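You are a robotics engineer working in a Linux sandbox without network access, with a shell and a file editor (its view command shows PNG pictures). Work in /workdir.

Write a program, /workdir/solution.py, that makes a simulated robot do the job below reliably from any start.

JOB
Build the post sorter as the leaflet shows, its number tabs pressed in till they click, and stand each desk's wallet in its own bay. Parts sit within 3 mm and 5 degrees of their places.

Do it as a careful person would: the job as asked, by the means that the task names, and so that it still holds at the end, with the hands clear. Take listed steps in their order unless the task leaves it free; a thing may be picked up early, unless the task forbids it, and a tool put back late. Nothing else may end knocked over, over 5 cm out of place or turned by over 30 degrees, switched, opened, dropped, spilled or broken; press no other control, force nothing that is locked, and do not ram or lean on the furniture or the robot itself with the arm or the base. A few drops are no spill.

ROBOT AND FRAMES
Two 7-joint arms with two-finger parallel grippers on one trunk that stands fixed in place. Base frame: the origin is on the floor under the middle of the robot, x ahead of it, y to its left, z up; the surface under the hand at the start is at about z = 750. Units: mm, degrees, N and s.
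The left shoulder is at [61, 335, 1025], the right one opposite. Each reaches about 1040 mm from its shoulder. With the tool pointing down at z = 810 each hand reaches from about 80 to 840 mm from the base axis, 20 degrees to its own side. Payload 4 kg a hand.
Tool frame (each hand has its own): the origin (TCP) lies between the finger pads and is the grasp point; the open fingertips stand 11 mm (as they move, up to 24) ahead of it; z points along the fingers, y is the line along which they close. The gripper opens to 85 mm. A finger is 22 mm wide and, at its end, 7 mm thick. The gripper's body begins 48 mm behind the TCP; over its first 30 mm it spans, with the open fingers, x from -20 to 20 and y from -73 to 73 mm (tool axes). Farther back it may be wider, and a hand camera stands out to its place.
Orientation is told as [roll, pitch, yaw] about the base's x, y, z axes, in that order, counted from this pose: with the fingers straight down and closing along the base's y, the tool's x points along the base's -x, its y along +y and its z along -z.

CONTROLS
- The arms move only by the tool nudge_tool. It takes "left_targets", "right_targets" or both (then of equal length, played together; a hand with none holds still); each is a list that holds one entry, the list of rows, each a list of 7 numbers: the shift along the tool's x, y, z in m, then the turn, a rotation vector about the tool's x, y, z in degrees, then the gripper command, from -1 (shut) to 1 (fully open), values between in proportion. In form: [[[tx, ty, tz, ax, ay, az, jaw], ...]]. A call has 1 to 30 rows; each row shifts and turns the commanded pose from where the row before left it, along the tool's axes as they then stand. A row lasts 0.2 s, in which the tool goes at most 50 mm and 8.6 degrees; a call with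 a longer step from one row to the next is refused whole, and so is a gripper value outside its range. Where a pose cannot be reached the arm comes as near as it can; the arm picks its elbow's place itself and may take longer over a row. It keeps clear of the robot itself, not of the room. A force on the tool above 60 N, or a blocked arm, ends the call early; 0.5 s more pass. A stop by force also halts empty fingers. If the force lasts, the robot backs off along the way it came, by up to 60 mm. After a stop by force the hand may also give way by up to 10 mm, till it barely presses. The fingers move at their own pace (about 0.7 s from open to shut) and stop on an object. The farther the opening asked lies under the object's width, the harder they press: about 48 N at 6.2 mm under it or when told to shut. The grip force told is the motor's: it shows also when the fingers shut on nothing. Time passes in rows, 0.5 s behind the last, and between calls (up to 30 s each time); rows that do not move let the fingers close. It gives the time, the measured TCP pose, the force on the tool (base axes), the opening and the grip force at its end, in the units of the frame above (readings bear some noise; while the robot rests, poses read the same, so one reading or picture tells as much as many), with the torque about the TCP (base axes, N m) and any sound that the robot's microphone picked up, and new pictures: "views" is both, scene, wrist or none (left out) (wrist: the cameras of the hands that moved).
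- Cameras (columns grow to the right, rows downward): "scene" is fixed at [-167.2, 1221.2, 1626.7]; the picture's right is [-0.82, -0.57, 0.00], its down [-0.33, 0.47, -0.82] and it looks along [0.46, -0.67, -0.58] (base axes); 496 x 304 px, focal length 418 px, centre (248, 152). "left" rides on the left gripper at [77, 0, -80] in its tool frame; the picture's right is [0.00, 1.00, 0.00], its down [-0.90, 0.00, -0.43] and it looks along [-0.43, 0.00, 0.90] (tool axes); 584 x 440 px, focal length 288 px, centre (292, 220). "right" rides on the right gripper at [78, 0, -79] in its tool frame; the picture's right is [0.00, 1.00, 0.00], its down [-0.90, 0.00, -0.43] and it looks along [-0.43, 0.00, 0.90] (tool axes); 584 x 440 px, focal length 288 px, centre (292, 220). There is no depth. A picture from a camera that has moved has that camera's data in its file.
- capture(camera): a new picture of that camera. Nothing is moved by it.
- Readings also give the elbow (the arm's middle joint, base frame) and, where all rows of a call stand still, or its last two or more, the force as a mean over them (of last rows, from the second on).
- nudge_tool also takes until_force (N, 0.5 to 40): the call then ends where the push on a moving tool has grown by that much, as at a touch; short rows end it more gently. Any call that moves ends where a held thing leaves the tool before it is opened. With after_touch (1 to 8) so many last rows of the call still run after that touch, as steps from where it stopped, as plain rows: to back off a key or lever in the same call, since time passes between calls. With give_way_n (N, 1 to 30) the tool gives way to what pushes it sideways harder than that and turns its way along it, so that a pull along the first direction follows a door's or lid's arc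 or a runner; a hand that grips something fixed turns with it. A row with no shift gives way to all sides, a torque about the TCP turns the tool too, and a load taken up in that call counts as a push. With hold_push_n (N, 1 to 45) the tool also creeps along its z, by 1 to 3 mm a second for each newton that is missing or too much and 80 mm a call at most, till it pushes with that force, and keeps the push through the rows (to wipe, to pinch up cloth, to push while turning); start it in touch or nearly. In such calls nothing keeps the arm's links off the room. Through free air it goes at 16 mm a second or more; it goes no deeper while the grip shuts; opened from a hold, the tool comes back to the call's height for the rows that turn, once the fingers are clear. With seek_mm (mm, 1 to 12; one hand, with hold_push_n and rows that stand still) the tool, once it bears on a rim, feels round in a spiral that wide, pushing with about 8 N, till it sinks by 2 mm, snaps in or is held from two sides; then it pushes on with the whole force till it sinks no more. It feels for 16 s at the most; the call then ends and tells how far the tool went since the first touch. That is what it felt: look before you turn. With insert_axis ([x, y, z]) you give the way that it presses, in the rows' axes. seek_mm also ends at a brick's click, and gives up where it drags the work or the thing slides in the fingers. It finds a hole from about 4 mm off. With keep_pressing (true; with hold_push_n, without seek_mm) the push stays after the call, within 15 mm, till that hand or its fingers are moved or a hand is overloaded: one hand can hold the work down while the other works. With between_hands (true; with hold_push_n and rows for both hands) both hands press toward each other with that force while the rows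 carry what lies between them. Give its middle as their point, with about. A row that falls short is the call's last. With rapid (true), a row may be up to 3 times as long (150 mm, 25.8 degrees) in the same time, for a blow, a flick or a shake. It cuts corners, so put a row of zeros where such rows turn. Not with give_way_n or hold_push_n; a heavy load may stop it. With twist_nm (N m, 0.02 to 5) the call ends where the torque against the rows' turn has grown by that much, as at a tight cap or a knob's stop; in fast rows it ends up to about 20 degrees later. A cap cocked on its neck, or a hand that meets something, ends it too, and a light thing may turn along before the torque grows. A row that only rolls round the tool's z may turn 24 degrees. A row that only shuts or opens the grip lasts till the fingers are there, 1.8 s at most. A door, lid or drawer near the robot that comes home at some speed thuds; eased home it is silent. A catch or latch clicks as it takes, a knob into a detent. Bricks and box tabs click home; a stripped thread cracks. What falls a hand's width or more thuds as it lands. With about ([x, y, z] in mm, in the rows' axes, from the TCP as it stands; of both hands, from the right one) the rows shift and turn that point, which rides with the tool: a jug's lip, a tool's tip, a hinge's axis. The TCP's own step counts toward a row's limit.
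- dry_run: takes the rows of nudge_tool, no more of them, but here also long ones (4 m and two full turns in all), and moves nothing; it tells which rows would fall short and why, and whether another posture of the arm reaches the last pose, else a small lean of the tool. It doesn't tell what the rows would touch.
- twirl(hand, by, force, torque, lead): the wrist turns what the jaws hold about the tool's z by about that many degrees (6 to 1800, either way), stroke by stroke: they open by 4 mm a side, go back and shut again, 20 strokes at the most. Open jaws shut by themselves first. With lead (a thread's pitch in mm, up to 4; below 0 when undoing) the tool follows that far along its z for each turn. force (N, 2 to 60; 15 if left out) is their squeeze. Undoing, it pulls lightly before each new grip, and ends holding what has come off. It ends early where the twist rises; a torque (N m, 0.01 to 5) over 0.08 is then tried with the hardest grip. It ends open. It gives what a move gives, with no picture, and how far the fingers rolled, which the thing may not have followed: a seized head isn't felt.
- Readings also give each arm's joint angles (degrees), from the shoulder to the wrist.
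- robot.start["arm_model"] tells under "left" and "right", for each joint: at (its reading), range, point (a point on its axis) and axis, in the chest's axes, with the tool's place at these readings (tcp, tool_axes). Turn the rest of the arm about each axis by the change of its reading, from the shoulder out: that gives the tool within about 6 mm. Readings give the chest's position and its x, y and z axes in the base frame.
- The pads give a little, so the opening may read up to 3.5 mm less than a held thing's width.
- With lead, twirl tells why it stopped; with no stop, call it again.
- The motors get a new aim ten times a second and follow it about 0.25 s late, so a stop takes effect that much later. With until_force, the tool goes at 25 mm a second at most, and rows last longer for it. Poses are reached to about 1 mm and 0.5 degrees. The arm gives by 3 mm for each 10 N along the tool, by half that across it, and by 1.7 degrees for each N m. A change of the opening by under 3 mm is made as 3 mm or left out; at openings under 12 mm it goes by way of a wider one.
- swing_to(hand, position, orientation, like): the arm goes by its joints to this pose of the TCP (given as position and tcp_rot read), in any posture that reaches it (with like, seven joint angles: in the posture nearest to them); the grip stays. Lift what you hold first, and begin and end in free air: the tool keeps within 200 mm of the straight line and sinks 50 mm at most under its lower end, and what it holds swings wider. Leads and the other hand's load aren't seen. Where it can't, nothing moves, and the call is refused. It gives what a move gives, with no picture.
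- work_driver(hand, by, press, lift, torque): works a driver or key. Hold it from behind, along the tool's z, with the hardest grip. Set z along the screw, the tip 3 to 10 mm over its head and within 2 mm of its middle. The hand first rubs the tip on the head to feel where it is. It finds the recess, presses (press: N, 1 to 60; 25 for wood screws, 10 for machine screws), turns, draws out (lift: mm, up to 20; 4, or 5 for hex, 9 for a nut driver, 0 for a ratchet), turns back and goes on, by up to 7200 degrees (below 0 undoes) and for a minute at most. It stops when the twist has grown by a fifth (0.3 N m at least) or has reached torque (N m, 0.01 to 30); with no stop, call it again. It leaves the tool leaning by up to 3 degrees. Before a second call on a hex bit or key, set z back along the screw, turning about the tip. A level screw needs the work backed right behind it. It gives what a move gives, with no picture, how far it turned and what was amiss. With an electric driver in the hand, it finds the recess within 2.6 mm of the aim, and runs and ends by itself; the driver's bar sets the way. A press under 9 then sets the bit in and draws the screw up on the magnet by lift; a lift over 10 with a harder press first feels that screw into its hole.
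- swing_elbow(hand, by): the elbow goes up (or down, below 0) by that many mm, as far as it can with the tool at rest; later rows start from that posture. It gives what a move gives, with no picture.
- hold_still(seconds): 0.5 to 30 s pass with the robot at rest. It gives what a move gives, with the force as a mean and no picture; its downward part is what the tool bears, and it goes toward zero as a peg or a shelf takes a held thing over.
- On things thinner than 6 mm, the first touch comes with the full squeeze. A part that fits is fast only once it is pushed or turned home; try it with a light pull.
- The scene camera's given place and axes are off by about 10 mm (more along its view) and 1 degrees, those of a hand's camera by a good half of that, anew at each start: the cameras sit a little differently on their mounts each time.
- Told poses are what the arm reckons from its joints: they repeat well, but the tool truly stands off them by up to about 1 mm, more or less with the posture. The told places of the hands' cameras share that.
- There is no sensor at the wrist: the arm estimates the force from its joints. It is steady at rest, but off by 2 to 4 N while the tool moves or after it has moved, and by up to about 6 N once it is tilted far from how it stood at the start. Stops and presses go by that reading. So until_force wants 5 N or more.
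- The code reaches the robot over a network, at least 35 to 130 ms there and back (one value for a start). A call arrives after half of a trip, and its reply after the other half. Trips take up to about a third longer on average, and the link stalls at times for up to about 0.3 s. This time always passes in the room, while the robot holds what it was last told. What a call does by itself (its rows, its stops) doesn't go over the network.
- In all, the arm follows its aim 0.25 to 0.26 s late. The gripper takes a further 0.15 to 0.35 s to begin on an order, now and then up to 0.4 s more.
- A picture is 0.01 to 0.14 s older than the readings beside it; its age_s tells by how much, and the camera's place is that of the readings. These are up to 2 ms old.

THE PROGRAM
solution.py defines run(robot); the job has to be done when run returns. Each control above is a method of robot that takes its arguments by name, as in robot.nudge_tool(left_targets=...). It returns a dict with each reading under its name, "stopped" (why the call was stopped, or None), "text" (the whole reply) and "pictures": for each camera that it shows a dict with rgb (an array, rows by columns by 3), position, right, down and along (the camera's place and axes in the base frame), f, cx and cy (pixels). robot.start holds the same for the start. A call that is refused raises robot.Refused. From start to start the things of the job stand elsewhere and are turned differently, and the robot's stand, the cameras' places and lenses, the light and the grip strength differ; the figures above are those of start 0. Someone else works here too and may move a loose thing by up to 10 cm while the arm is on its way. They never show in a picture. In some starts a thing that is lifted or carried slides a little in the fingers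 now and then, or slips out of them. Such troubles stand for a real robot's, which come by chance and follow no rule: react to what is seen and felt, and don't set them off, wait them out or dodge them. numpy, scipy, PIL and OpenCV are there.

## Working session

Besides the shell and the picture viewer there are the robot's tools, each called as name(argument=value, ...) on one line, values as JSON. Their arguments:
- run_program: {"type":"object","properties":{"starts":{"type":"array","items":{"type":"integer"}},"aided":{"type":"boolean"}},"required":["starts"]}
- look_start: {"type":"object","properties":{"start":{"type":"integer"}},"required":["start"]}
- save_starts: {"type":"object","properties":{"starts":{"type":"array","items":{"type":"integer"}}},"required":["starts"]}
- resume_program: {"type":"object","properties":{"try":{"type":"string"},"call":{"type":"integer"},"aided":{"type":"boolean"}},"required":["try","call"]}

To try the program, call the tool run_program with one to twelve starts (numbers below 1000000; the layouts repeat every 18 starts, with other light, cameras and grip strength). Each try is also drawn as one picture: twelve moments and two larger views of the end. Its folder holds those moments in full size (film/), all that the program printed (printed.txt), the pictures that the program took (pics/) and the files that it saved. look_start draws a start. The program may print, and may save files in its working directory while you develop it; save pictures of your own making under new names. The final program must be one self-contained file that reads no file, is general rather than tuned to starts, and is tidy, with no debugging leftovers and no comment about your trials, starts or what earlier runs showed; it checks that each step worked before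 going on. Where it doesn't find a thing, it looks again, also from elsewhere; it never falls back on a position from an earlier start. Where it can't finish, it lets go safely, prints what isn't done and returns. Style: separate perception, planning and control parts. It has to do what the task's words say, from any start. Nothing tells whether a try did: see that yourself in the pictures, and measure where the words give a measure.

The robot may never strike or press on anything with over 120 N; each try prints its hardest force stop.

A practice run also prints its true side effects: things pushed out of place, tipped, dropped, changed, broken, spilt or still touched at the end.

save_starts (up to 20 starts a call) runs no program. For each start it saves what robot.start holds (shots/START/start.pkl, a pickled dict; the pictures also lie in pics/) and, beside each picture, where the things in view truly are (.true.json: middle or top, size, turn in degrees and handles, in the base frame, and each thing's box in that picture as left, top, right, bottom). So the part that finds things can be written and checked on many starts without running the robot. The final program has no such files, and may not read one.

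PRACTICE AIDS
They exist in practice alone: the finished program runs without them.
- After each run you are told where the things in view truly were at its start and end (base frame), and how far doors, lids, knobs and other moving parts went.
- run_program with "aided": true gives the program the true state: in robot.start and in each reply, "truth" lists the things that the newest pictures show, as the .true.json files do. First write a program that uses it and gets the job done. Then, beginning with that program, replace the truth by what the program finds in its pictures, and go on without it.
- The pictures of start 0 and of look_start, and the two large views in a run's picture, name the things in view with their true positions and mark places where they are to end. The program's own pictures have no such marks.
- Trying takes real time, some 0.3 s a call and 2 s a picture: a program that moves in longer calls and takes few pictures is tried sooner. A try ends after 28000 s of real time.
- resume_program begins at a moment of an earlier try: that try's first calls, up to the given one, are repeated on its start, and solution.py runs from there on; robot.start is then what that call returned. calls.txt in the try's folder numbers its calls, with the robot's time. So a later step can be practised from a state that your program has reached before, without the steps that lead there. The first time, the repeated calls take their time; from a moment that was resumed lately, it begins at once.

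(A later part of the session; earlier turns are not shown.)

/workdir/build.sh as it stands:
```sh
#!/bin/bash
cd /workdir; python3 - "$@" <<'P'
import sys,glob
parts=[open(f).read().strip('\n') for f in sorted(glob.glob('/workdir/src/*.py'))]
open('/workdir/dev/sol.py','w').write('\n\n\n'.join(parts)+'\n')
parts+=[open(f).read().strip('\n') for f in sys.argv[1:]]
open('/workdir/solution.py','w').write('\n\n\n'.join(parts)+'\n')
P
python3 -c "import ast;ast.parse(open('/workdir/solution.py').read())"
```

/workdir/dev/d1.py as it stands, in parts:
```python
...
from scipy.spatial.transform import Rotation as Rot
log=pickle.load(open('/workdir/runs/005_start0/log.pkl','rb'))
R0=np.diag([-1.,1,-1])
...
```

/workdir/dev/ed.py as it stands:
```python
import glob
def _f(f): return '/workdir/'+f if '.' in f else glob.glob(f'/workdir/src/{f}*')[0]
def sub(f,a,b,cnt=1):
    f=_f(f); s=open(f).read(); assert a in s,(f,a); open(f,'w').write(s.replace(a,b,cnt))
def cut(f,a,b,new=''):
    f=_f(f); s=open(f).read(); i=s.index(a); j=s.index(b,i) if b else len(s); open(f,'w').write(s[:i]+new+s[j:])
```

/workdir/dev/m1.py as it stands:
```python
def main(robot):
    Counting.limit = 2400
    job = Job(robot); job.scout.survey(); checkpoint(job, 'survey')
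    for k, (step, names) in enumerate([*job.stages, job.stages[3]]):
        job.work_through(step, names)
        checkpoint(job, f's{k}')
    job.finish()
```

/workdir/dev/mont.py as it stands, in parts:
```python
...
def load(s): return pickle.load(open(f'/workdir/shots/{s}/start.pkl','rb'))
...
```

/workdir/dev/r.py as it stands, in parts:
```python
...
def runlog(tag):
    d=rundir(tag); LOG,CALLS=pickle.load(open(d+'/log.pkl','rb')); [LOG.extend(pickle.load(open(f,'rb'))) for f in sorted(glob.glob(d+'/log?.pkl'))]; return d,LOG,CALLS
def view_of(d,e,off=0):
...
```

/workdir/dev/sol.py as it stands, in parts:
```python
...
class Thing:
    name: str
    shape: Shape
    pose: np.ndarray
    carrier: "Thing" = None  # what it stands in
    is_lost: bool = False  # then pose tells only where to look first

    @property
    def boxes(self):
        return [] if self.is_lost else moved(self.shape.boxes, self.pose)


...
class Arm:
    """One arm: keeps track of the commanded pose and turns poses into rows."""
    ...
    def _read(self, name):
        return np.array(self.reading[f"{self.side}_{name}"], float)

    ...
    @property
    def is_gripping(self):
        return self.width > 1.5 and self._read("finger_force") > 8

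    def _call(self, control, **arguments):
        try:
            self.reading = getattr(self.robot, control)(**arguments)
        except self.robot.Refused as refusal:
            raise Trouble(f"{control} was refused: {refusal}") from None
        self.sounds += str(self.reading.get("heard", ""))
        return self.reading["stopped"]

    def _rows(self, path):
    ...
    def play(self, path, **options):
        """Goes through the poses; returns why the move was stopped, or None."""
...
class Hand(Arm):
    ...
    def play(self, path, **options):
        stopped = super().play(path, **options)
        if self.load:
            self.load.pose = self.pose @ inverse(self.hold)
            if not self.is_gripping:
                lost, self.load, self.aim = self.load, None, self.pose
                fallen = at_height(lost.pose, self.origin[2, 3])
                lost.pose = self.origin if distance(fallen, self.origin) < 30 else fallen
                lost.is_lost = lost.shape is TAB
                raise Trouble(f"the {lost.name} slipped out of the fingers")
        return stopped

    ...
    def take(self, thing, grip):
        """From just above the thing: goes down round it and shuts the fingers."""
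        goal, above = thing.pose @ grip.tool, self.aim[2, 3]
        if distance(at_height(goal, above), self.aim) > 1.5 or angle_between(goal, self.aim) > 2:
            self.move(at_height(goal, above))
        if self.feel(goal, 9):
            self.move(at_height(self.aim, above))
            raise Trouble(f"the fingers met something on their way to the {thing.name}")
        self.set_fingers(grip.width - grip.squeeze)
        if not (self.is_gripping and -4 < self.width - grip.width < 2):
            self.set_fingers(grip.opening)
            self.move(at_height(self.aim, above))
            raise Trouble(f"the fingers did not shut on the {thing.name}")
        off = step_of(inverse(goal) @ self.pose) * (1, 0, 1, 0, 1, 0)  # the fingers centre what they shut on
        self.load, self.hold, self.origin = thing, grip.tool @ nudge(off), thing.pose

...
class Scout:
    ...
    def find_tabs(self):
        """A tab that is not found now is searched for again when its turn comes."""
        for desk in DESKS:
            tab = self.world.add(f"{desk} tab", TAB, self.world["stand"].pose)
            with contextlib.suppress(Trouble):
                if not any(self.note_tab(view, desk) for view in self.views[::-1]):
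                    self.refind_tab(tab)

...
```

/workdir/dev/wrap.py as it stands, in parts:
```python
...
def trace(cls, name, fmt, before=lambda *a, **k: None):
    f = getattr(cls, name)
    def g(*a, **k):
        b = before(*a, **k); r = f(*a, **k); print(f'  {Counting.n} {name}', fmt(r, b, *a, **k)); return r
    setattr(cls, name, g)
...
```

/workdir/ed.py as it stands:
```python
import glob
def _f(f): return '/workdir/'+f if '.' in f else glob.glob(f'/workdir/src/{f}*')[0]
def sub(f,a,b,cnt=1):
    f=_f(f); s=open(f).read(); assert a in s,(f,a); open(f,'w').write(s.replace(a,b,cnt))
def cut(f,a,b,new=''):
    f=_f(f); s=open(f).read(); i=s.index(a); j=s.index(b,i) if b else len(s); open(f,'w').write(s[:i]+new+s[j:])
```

run_program(starts=[31,20])

```text
start 31: the program ran to its end; ended at 2208 s after 1373 calls; force stops 0; side effects: sorter tab0 on the floor; picture: runs/025_start31/film.png
truly, at the start (base frame, mm): sorter base middle [460.0, 236.0, 766.0], turned -9.0 degrees; bay divider middle [599.0, 607.0, 809.0], turned -72.0 degrees; end wall middle [609.0, 575.0, 809.0], turned -72.0 degrees; bay divider middle [619.0, 544.0, 809.0], turned -72.0 degrees; bay divider middle [629.0, 513.0, 809.0], turned -72.0 degrees; end wall middle [639.0, 481.0, 809.0], turned -72.0 degrees; bay divider middle [650.0, 450.0, 809.0], turned -72.0 degrees; bay divider middle [660.0, 418.0, 809.0], turned -72.0 degrees; comb rail middle [440.0, 593.0, 763.0], turned 75.0 degrees; red post wallet middle [547.0, -134.0, 811.0], turned -98.0 degrees; orange post wallet middle [537.0, -209.0, 811.0], turned -98.0 degrees; yellow post wallet middle [562.0, -21.0, 811.0], turned -98.0 degrees; green post wallet middle [542.0, -172.0, 811.0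], turned -98.0 degrees; blue post wallet middle [557.0, -59.0, 811.0], turned -98.0 degrees; purple post wallet middle [552.0, -96.0, 811.0], turned -98.0 degrees; red number tab middle [351.0, 75.0, 757.0], turned -92.0 degrees
truly, at the end (base frame, mm): sorter base middle [460.0, 236.0, 766.0], turned -9.0 degrees; bay divider middle [599.0, 607.0, 809.0], turned -72.0 degrees; end wall middle [609.0, 575.0, 809.0], turned -72.0 degrees; bay divider middle [619.0, 544.0, 809.0], turned -72.0 degrees; bay divider middle [629.0, 513.0, 809.0], turned -72.0 degrees; end wall middle [639.0, 481.0, 809.0], turned -72.0 degrees; bay divider middle [650.0, 450.0, 809.0], turned -72.0 degrees; bay divider middle [660.0, 418.0, 809.0], turned -72.0 degrees; comb rail middle [440.0, 593.0, 763.0], turned 75.0 degrees; red post wallet middle [547.0, -134.0, 811.0], turned -98.0 degrees; orange post wallet middle [537.0, -209.0, 811.0], turned -98.0 degrees; yellow post wallet middle [562.0, -21.0, 811.0], turned -98.0 degrees; green post wallet middle [542.0, -172.0, 811.0], turned -98.0 degrees; blue post wallet middle [557.0, -59.0, 811.0], turned -98.0 degrees; purple post wallet middle [552.0, -96.0, 811.0], turned -98.0 degrees; orange number tab middle [364.0, 21.0, 757.0], turned -97.0 degrees
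the red tab was not found
FAILED red tab
red tab: the red tab was not found
red tab: the red tab was not found
red tab: the red tab was not found
red tab: the red tab was not found
red tab: the red tab was not found
red tab: the red tab was not found
red tab: the red tab was not found
red tab: the red tab was not found
red tab: the red tab was not found
FAILED red tab
red tab: the red tab was not found
red tab: the red tab was not found
red tab: the red tab was not found
red tab: the red tab was not found
red tab: the red tab was not found
red tab: the red tab was not found
red tab: the red tab was not found
red tab: the red tab was not found
red tab: the red tab was not found
FAILED red tab
real 1698 calls 1373 {'swing_to': 210, 'nudge_tool': 1224, 'capture': 186}

start 20: the program ran to its end; ended at 2079 s after 1091 calls; force stops 0; side effects: none; picture: runs/025_start20/film.png
truly, at the start (base frame, mm): sorter base middle [415.0, 464.0, 766.0], turned -87.0 degrees; bay divider middle [383.0, 908.0, 809.0], turned -85.0 degrees; end wall middle [385.0, 875.0, 809.0], turned -85.0 degrees; bay divider middle [388.0, 842.0, 809.0], turned -85.0 degrees; bay divider middle [391.0, 809.0, 809.0], turned -85.0 degrees; end wall middle [393.0, 776.0, 809.0], turned -85.0 degrees; bay divider middle [396.0, 743.0, 809.0], turned -85.0 degrees; bay divider middle [399.0, 710.0, 809.0], turned -85.0 degrees; comb rail middle [224.0, 741.0, 763.0], turned 94.0 degrees; red post wallet middle [519.0, 150.0, 811.0], turned -79.0 degrees; orange post wallet middle [534.0, 76.0, 811.0], turned -79.0 degrees; yellow post wallet middle [497.0, 262.0, 811.0], turned -79.0 degrees; green post wallet middle [526.0, 113.0, 811.0], turned -79.0 degrees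; blue post wallet middle [504.0, 225.0, 811.0], turned -79.0 degrees; purple post wallet middle [512.0, 188.0, 811.0], turned -79.0 degrees; red number tab middle [493.0, -2.0, 757.0], turned -146.0 degrees
truly, at the end (base frame, mm): sorter base middle [415.0, 464.0, 766.0], turned -87.0 degrees; bay divider middle [383.0, 908.0, 809.0], turned -85.0 degrees; end wall middle [385.0, 875.0, 809.0], turned -85.0 degrees; bay divider middle [388.0, 842.0, 809.0], turned -85.0 degrees; bay divider middle [391.0, 809.0, 809.0], turned -85.0 degrees; end wall middle [393.0, 776.0, 809.0], turned -85.0 degrees; bay divider middle [396.0, 743.0, 809.0], turned -85.0 degrees; bay divider middle [399.0, 710.0, 809.0], turned -85.0 degrees; comb rail middle [224.0, 741.0, 763.0], turned 94.0 degrees; red post wallet middle [519.0, 150.0, 811.0], turned -79.0 degrees; orange post wallet middle [534.0, 76.0, 811.0], turned -79.0 degrees; yellow post wallet middle [497.0, 262.0, 811.0], turned -79.0 degrees; green post wallet middle [526.0, 113.0, 811.0], turned -79.0 degrees; blue post wallet middle [504.0, 225.0, 811.0], turned -79.0 degrees; purple post wallet middle [512.0, 188.0, 811.0], turned -79.0 degrees; red number tab middle [190.0, 41.0, 61.0], turned -133.0 degrees
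red tab: the red tab is not where it was
red tab: the red tab was not found
red tab: the red tab was not found
red tab: the red tab was not found
red tab: the red tab was not found
red tab: the red tab was not found
red tab: the red tab was not found
red tab: the red tab was not found
red tab: the red tab was not found
red tab: the red tab was not found
FAILED red tab
orange tab: the fingers did not shut on the orange tab
yellow tab: the fingers met something on their way to the yellow tab
real 2047 calls 1091 {'swing_to': 200, 'nudge_tool': 1559, 'capture': 97}
```

```bash
cd /workdir; for s in 31 20; do grep -v "swing\|confirm.*True\|lower\|not found" runs/025_start$s/trace.txt | sed 's/ off .*t=/ t=/; s/refind_tab/rf/' | cut -c1-110 | head -120; done
```

```text
== checkpoint survey call 61 t=114.8
  72 take red tab left tilt 35 w 34.0/34.0 cost 0 t=144
red tab: the red tab slipped out of the fingers
  133 study 3 views score 0.00
  191 study 3 views score 0.00
  231 study 3 views score 0.00
  261 study 3 views score 0.00
  298 study 3 views score 0.00
  328 study 3 views score 0.00
  335 heard thud, thud
FAILED red tab
FAILED red tab
FAILED red tab
== checkpoint survey call 61 t=113.7
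  69 confirm red tab False [-0.6, 11.2, -13.5, 67.5, -71.9, -71.9] sup 0.95
red tab: the red tab is not where it was
  90 study 3 views score 0.82
  90 rf red tab at [490.0, 2.3, 757.0] up [0. 1. 0.]
  100 drag red tab [-95.5, -9.7] right
  119 study 3 views score 0.85
  119 rf red tab at [434.6, -1.6, 757.0] up [0. 1. 0.]
  127 take red tab left tilt 0 w 38.5/38.3 cost 12 t=269
  142 take red tab left tilt 35 w 34.0/34.0 cost 0 t=299
  154 take red tab left tilt 0 w 14.0/14.0 cost 0 t=322
== fell red tab t=327
  172 study 3 views score 0.85
  172 rf red tab at [318.6, 228.7, 770.0] up [0. 1. 0.]
  178 take red tab left tilt 12 w 34.0/34.0 cost 0 t=383
  191 take red tab left tilt 35 w 34.0/34.0 cost 0 t=402
  204 take red tab left tilt 0 w 14.0/14.0 cost 0 t=428
== fell red tab t=433
  222 study 3 views score 0.88
  222 rf red tab at [387.5, 175.8, 757.0] up [0. 1. 0.]
  230 take red tab left tilt 24 w 30.8/31.0 cost 4 t=485
  242 take red tab left tilt 35 w 34.0/34.0 cost 0 t=505
  257 take red tab left tilt 0 w 14.0/14.0 cost 0 t=538
  261 heard thud
== fell red tab t=542
FAILED red tab
  739 take orange tab left tilt 0 w 31.2/31.0 cost 4 t=1356
  753 take orange tab left tilt 35 w 34.0/34.0 cost 0 t=1377
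  766 take orange tab left tilt 0 w 14.0/14.0 cost 0 t=1407
== fell orange tab t=1411
  773 rf orange tab at [367.4, 189.9, 757.0] up [0. 1. 0.]
  779 take orange tab left tilt 12 w 30.8/31.0 cost 4 t=1436
  791 take orange tab left tilt 35 w 34.0/34.0 cost 0 t=1460
  803 take orange tab left tilt 0 w 14.0/14.0 cost 0 t=1483
== fell orange tab t=1488
  823 study 3 views score 0.85
  823 rf orange tab at [366.2, 223.6, 757.0] up [0. 1. 0.]
  830 take orange tab left tilt 35 w 40.5/40.4 cost 20 t=1540
  843 take orange tab left tilt 35 w 34.0/34.0 cost 0 t=1558
  855 take orange tab left tilt 0 w 14.0/14.0 cost 0 t=1581
  858 heard thud
== fell orange tab t=1586
  871 study 3 views score 0.82
  871 rf orange tab at [226.3, 260.0, 762.9] up [0.37 0.93 0.  ]
orange tab: the fingers did not shut on the orange tab
  892 study 3 views score 0.84
  892 rf orange tab at [228.9, 252.5, 757.0] up [0. 1. 0.]
  898 take orange tab left tilt 35 w 31.2/31.0 cost 4 t=1677
  914 take orange tab left tilt 35 w 34.0/34.0 cost 0 t=1700
  926 take orange tab left tilt 0 w 14.0/14.0 cost 0 t=1724
== fell orange tab t=1729
  936 take yellow tab left tilt 35 w 34.0/34.0 cost 0 t=1741
  951 take yellow tab left tilt 35 w 34.0/34.0 cost 0 t=1763
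  965 take yellow tab left tilt 0 w 14.0/14.0 cost 0 t=1787
  968 heard thud
== fell yellow tab t=1792
  972 rf yellow tab at [392.3, 126.5, 757.0] up [0. 1. 0.]
  981 take yellow tab right tilt 45 w 34.0/34.0 cost 0 t=1818
  998 take yellow tab left tilt 0 w 14.0/14.0 cost 0 t=1858
== fell yellow tab t=1862
  1005 rf yellow tab at [393.4, 160.5, 757.0] up [0. 1. 0.]
  1017 drag yellow tab [-13.5, -19.9] right
  1036 study 3 views score 0.84
  1036 rf yellow tab at [381.2, 144.5, 757.0] up [0. 1. 0.]
yellow tab: the fingers met something on their way to the yellow tab
  1060 study 3 views score 0.87
  1060 rf yellow tab at [382.2, 113.4, 757.0] up [0. 1. 0.]
  1070 take yellow tab right tilt 45 w 34.0/34.0 cost 0 t=2027
  1087 take yellow tab left tilt 0 w 14.0/14.0 cost 0 t=2074
== fell yellow tab t=2079
```

```bash
cd /workdir/dev && cat c.py; python3 c.py 025_start31 68 80 | cut -c1-220 | head -20; python3 c.py 025_start31 332 337 | cut -c1-220 | head; python3 c.py 025_start20 256 262 | cut -c1-220| head; cat drops.py; ls ../runs/025_start31 ../runs/025_start31/film | head -40
```

```text
from r import *
d,LOG,C=runlog(sys.argv[1])
for n,name,k,r in C:
    if int(sys.argv[2])<=n<=int(sys.argv[3]) and name!='capture':
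        h='right' if 'right_targets' in k or k.get('hand')=='right' else 'left'
        rows=k.get(h+'_targets',[[[0]*7]])[0]
        print(n,h[0],len(rows),(np.sum(rows,0)[:3]*1000).round(1),k.get('until_force',''),r[h+'_position'],r[h+'_tcp_rot'],'F',r[h+'_wrist_force'],'M',r[h+'_moment'],'w',r[h+'_width'],r[h+'_finger_force'],(r['stopped'] or '')[:70],r.get('heard',''))
68 l 1 [0. 0. 0.]  [340.4, 76.0, 828.2] [0.2, -35.3, -2.0] F [-0.9, 0.7, -1.1] M [0.07, 0.0, 0.06] w 46.5 0.2  
70 l 1 [ 1.2 -0.3 -0.9]  [339.5, 75.2, 828.2] [0.2, -35.3, -2.0] F [-0.6, 0.7, -1.2] M [0.07, 0.0, 0.12] w 46.5 0.0  
71 l 15 [30.1  0.4 40.1] 9 [337.4, 76.0, 777.6] [-0.2, -34.9, -1.8] F [-1.5, 0.0, 0.0] M [0.17, -0.12, 0.19] w 46.5 0.1  
72 l 1 [0. 0. 0.]  [337.5, 76.1, 777.6] [-0.2, -34.9, -1.8] F [-1.7, -0.4, -0.2] M [0.25, -0.19, 0.13] w 34.0 43.5  
73 l 1 [-12.    0.  -17.2]  [337.4, 75.9, 798.1] [-0.2, -34.9, -1.8] F [-1.0, 0.5, -1.4] M [0.11, -0.15, 0.04] w 34.0 0.3  
74 l 1 [ -8.   -0.  -11.4]  [338.2, 76.1, 812.3] [-0.2, -34.9, -1.8] F [-0.9, 1.8, -1.6] M [-0.05, -0.29, -0.11] w 34.0 42.7  
75 l 30 [ -25.1   31.2 -129.4]  [287.4, 74.7, 940.2] [0.0, 11.4, 177.9] F [-0.8, 1.0, -1.7] M [-0.01, -0.1, -0.13] w 34.0 42.8  
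76 l 1 [-0.3  0.  -1.6]  [287.6, 74.8, 940.9] [0.0, 12.4, -179.7] F [-0.2, 1.0, -1.4] M [0.07, -0.03, 0.01] w 34.0 43.2  
77 l 1 [0. 0. 0.]  [287.5, 74.7, 940.7] [0.0, 12.3, -179.7] F [-0.2, 1.0, -1.4] M [0.06, -0.03, 0.01] w 34.0 43.1  
79 l 2 [-45.1  65.1  -9.6]  [240.5, 9.7, 940.1] [-0.1, 12.4, -179.7] F [-0.6, 0.4, -1.8] M [0.1, -0.07, 0.06] w 34.0 42.8  
80 l 1 [0. 0. 0.]  [240.7, 10.2, 940.2] [0.0, 12.3, -179.7] F [-0.4, 0.3, -1.5] M [0.15, -0.03, 0.07] w 34.0 42.9  
332 l 2 [-44.4  65.5  -9.3]  [241.9, 11.7, 941.1] [0.1, 12.2, 179.8] F [-0.6, 0.7, -0.8] M [0.14, -0.07, 0.01] w 34.0 41.2  
333 l 1 [0. 0. 0.]  [241.9, 11.7, 941.2] [0.1, 12.2, 179.8] F [-0.6, 0.7, -0.9] M [0.13, -0.07, 0.01] w 34.0 41.2  
335 l 8 [  64.3 -138.9   14. ]  [254.4, 127.9, 941.2] [0.5, 11.8, -146.4] F [-1.5, -0.8, -0.8] M [0.19, -0.25, 0.02] w 26.1 0.0 stopped in row 6 (left hand): the held thing left the tool; the comman thud, thud
336 l 8 [114.7 163.7  25.5]  [420.5, 9.7, 941.0] [0.2, 12.0, -179.6] F [-0.9, 0.3, 0.1] M [0.06, -0.11, 0.02] w 26.1 0.1  
337 l 1 [0. 0. 0.]  [420.5, 9.7, 941.1] [0.2, 12.0, -179.6] F [-0.9, 0.3, 0.0] M [0.05, -0.12, 0.03] w 26.1 0.1  
256 l 15 [ 0.5  0.  50. ] 9 [307.1, 110.7, 804.4] [0.2, 0.1, -20.2] F [-1.0, -0.9, 0.4] M [0.02, 0.22, 0.22] w 25.5 0.0  
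257 l 1 [0. 0. 0.]  [307.1, 110.7, 804.4] [0.2, 0.1, -19.7] F [-1.1, -0.6, 0.2] M [-0.02, 0.12, 0.2] w 14.0 28.8  
258 l 2 [  0.    0.  -47.8]  [307.2, 110.9, 852.6] [0.2, 0.0, -19.7] F [-0.5, 0.6, -0.5] M [-0.44, 0.14, -0.08] w 14.0 28.2  
259 l 2 [ 8.5 23.9  0.6]  [306.6, 136.4, 852.4] [1.8, 9.7, -19.7] F [-0.2, -2.0, -0.5] M [0.28, 0.0, -0.18] w 14.0 28.3  
260 l 1 [0. 0. 0.]  [306.6, 136.4, 852.2] [1.8, 9.7, -19.7] F [-0.1, -2.0, -0.1] M [0.32, 0.04, -0.19] w 40.0 0.1  
261 l 2 [  8.5   1.7 -49.2]  [306.8, 136.5, 902.4] [1.8, 9.6, -19.6] F [-0.3, -0.2, -1.8] M [0.01, 0.08, -0.02] w 40.0 0.1  thud
262 l 28 [ 14.5  35.1 -36.2]  [244.5, 138.4, 940.5] [-0.2, 12.0, 180.0] F [0.6, 0.0, 0.3] M [-0.03, 0.24, -0.07] w 40.0 0.0  
from r import *
import re
for tag in sys.argv[1:]:
    try: d,LOG,C=runlog(tag)
    except Exception as e: print(tag,'no log'); continue
    C={c[0]:c for c in C}; T=open(d+'/trace.txt').read().split('\n'); D=inverse(LOG[-1]['things']['desk'][0])
    for i,l in enumerate(T):
        if 'tab slipped' not in l: continue
        name=l.split(':')[0]
        m=next(m for x in T[:i][::-1] if (m:=re.match(r'  (\d+) take (.*) (left|right) tilt (\d+)',x))); n0=int(m[1]); h=m[3]
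        n=n0
        while C[n][1]=='capture' or (C[n][3][h+'_finger_force']>8 and C[n][3][h+'_width']>1.5): n+=1
        nx=next((int(x.split()[0]) for x in T[i:] if 'confirm '+name in x),None)
        land=next((e['things'][name][0] for e in LOG if e['n']==nx),None)
        f=lambda p: apply(D,p).round().astype(int).tolist()
        print(tag[-2:],name,'tilt',m[4],'calls',n-n0,'dt',round(C[n][3]['time']-C[n0][3]['time'],1),'take',f(C[n0][3][h+'_position']),'lost',f(C[n][3][h+'_position']),'land',land is not None and (f(land[:3,3]),land[2,:3].round(1)))
../runs/025_start31:
aims.pkl
calls.txt
ck_survey.pkl
film
film.png
log.pkl
log1.pkl
log2.pkl
log3.pkl
log4.pkl
log5.pkl
pics
printed.txt
solution.py
trace.txt

../runs/025_start31/film:
00_0s.png
01_66s.png
02_122s.png
03_206s.png
04_332s.png
05_512s.png
06_781s.png
07_963s.png
08_1187s.png
09_1466s.png
10_1804s.png
11_2208s.png
```

```bash
cd /workdir/dev
cat > t55.py <<'E'
from r import *
import re
for d in sorted(glob.glob('/workdir/runs/0'+sys.argv[1]+'*')):
    try: C=pickle.load(open(d+'/log.pkl','rb'))[1]
    except Exception: continue
    C={c[0]:c for c in C}; T=open(d+'/trace.txt').read().split('\n'); takes=sum(' take ' in l and 'tilt' in l for l in T)
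    for i,l in enumerate(T):
        if 'slipped' not in l: continue
        m=next(m for x in T[:i][::-1] if (m:=re.match(r'  (\d+) take (.*) (left|right) tilt (\d+)',x))); n0=int(m[1]); h=m[3]; n=n0
        while C[n][1]=='capture' or (C[n][3][h+'_finger_force']>8 and C[n][3][h+'_width']>1.5): n+=1
        a,b=C[n0][3],C[n][3]
        print(d[-11:],m[2],'tilt',m[4],'F',a[h+'_finger_force'],'calls',n-n0,'dt',round(b['time']-a['time'],1),'moved',np.subtract(b[h+'_position'],a[h+'_position']).round(),'w',a[h+'_width'],b[h+'_width'],b[h+'_finger_force'],'left the tool' in (b['stopped'] or ''),b.get('heard',''))
E
python3 t55.py '[12][0-9]' | head -50
```

```text
Traceback (most recent call last):
  File "/workdir/dev/t55.py", line 6, in <module>
    C={c[0]:c for c in C}; T=open(d+'/trace.txt').read().split('\n'); takes=sum(' take ' in l and 'tilt' in l for l in T)
       ~^^^
KeyError: 0
```

```bash
cd /workdir/dev && (python3 t55.py '19'; python3 t55.py '2[0-9]') 2>&1 | head -50; grep -c "take .* tilt" ../runs/022*/trace.txt | cut -c18- | tr '\n' ' '
```

```text
021_start21 blue tab tilt 0 F 30.2 calls 2 dt 3.3 moved [ 2. 30. 66.] w 13.9 5.4 0.1 True 
021_start21 orange tab tilt 0 F 29.4 calls 2 dt 3.1 moved [ 1. 51. 64.] w 13.9 5.4 0.0 True 
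022_start27 divider 3 tilt 0 F 35.2 calls 1 dt 1.5 moved [  0.   0. 126.] w 4.1 0.0 31.7 True 
022_start30 rail tilt 0 F 35.1 calls 1 dt 1.3 moved [  0.   1. 125.] w 12.2 4.2 0.1 True 
022_start30 orange tab tilt 35 F 36.8 calls 4 dt 16.2 moved [31. 59. 32.] w 33.8 24.7 0.1 True 
022_start30 purple tab tilt 0 F 33.2 calls 2 dt 4.3 moved [14. 75. 65.] w 14.1 5.3 0.0 True 
022_start31 divider 4 tilt 0 F 39.8 calls 1 dt 1.6 moved [ -0.   0. 126.] w 4.0 0.0 35.6 True 
022_start31 rail tilt 0 F 33.1 calls 1 dt 1.2 moved [ 0.  0. 95.] w 11.9 4.0 0.1 True 
022_start31 orange tab tilt 0 F 32.0 calls 2 dt 2.9 moved [  6. 137.  64.] w 13.9 5.6 0.0 True 
022_start31 yellow tab tilt 35 F 42.4 calls 1 dt 1.1 moved [ 0.  0. 52.] w 34.0 34.0 0.5 False 
022_start31 green tab tilt 45 F 42.9 calls 2 dt 7.4 moved [ -6. -45. 139.] w 34.0 24.4 0.1 True thud
022_start33 left end wall tilt 0 F 47.7 calls 1 dt 1.6 moved [ -0.   0. 122.] w 6.0 0.0 39.4 True 
022_start33 red tab tilt 0 F 30.1 calls 2 dt 3.5 moved [  2. 108. 125.] w 13.9 6.7 0.1 True thud
022_start34 purple tab tilt 35 F 32.6 calls 1 dt 1.2 moved [ 0. -0. 52.] w 34.0 25.6 0.2 True 
022_start34 blue wallet tilt 15 F 13.6 calls 1 dt 1.4 moved [ 0.  0. 88.] w 13.6 10.0 0.1 True 
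024_start31 orange tab tilt 0 F 32.0 calls 2 dt 2.6 moved [ 3. 62. 65.] w 13.9 5.6 0.0 True 
025_start31 red tab tilt 35 F 43.5 calls 1 dt 0.9 moved [-0. -0. 20.] w 34.0 34.0 0.3 False 
24/trace.txt:30 25/trace.txt:0 26/trace.txt:27 27/trace.txt:32 28/trace.txt:28 29/trace.txt:27 30/trace.txt:31 31/trace.txt:32 32/trace.txt:27 33/trace.txt:33 34/trace.txt:33 35/trace.txt:29 
```

```bash
cd /workdir/dev && grep -A4 "1036 refind" ../runs/025_start20/trace.txt | cut -c1-150; python3 c.py 025_start20 1040 1047 | cut -c1-220 | head -20; python3 r.py 025_start20 3 1 tab $(python3 -c "
from r import *
print(*[e['n'] for e in runlog('025_start20')[1] if 1030<e['n']<1052])")
```

```text
  1036 refind_tab yellow tab at [381.2, 144.5, 757.0] up [0. 1. 0.]
  1041 confirm yellow tab True [0.1, 0.0, -0.4, 0.0, 0.1, 0.0] sup 0.91
yellow tab: the fingers met something on their way to the yellow tab
  1060 study 3 views score 0.87
  1060 refind_tab yellow tab at [382.2, 113.4, 757.0] up [0. 1. 0.]
1040 l 1 [0. 0. 0.]  [378.9, 145.6, 828.5] [0.0, -12.1, -21.9] F [0.1, 0.1, 0.8] M [-0.16, 0.23, -0.02] w 46.0 0.0  
1042 l 15 [10.3 -0.2 49.4] 9 [378.0, 145.2, 784.8] [-0.3, -12.2, -21.6] F [-0.7, 0.9, 2.1] M [-0.34, -0.01, -0.21] w 46.0 0.6 stopped in row 15 (left hand): the force on the tool changed by as muc 
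1043 l 2 [ -9.   -0.  -42.4]  [378.4, 146.0, 828.2] [0.0, -11.8, -21.6] F [-0.5, 0.1, -0.5] M [-0.26, 0.0, -0.19] w 46.0 0.0  
1044 l 30 [   8.    29.9 -115.1]  [324.0, 144.0, 938.9] [0.0, 11.7, 177.9] F [1.4, -0.1, 0.6] M [-0.23, 0.39, -0.13] w 46.0 0.1  
1045 l 1 [-0.4  0.  -1.5]  [323.3, 144.2, 940.2] [-0.4, 12.1, -179.9] F [0.4, 0.0, -0.1] M [-0.2, 0.15, -0.1] w 46.0 0.0  
1046 l 1 [0. 0. 0.]  [323.2, 143.9, 940.0] [-0.4, 12.0, -179.9] F [0.3, -0.2, -0.2] M [-0.22, 0.12, -0.1] w 46.0 0.2  
```

View /workdir/v/a.png

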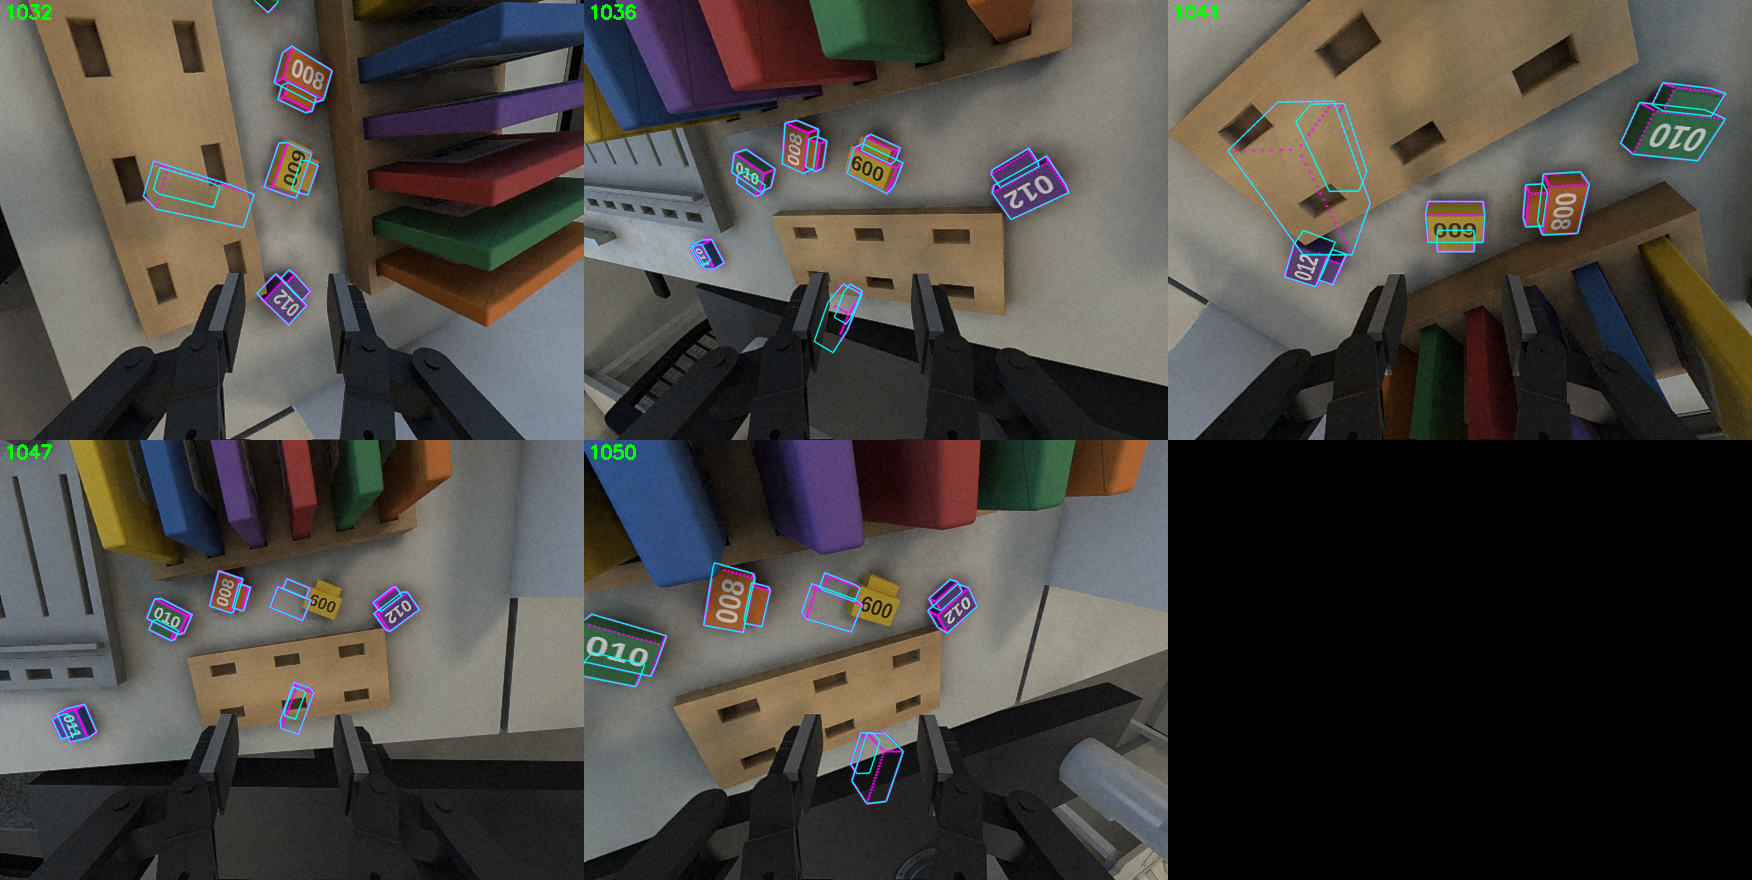

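```bash
cd /workdir && cat > /tmp/e11.py <<'E'
from ed import *
cut('40','    @property\n    def is_gripping','    def _call','''    def is_gripping(self):
        """Whether the fingers are shut on something; a slack grip is read again."""
        for _ in range(3):
            if self.width > 1.5 and self._read("finger_force") > 8:
                return True
            if self.width < (self.jaw + 1) * 85 / 2 + 1.5:
                break
            Arm.play(self, [self.aim])
        return False

''')
sub('40','if not self.is_gripping:','if not self.is_gripping():')
sub('40','if not (self.is_gripping and','if not (self.is_gripping() and')
E
python3 /tmp/e11.py; ./build.sh dev/wrap.py dev/m1.py; cd dev; OMP_NUM_THREADS=1 timeout 570 python3 fake.py 0 0 7 2>&1 | cut -c1-200 | head -30
```

```text
 0/0 t=948 cpu=32 swings=8 worst=4 rai | redLt12(g2.4) redt45 red oraLt12 orat45 ora yelLt12 yelt45 yel greRt35 gre blut45[c8] blu purDRAGr36 purL purt45 pur | red ora yel gre blu pur |
 7/0 t=821 cpu=11 swings=6 worst=8 rai | redt35 red orat35 ora yelt35(g0.8) yel gret35 gre bluRt45(g2.4) blu purt35 pur | red orat15(g2.3)[c8] yel gre blu pur |
```

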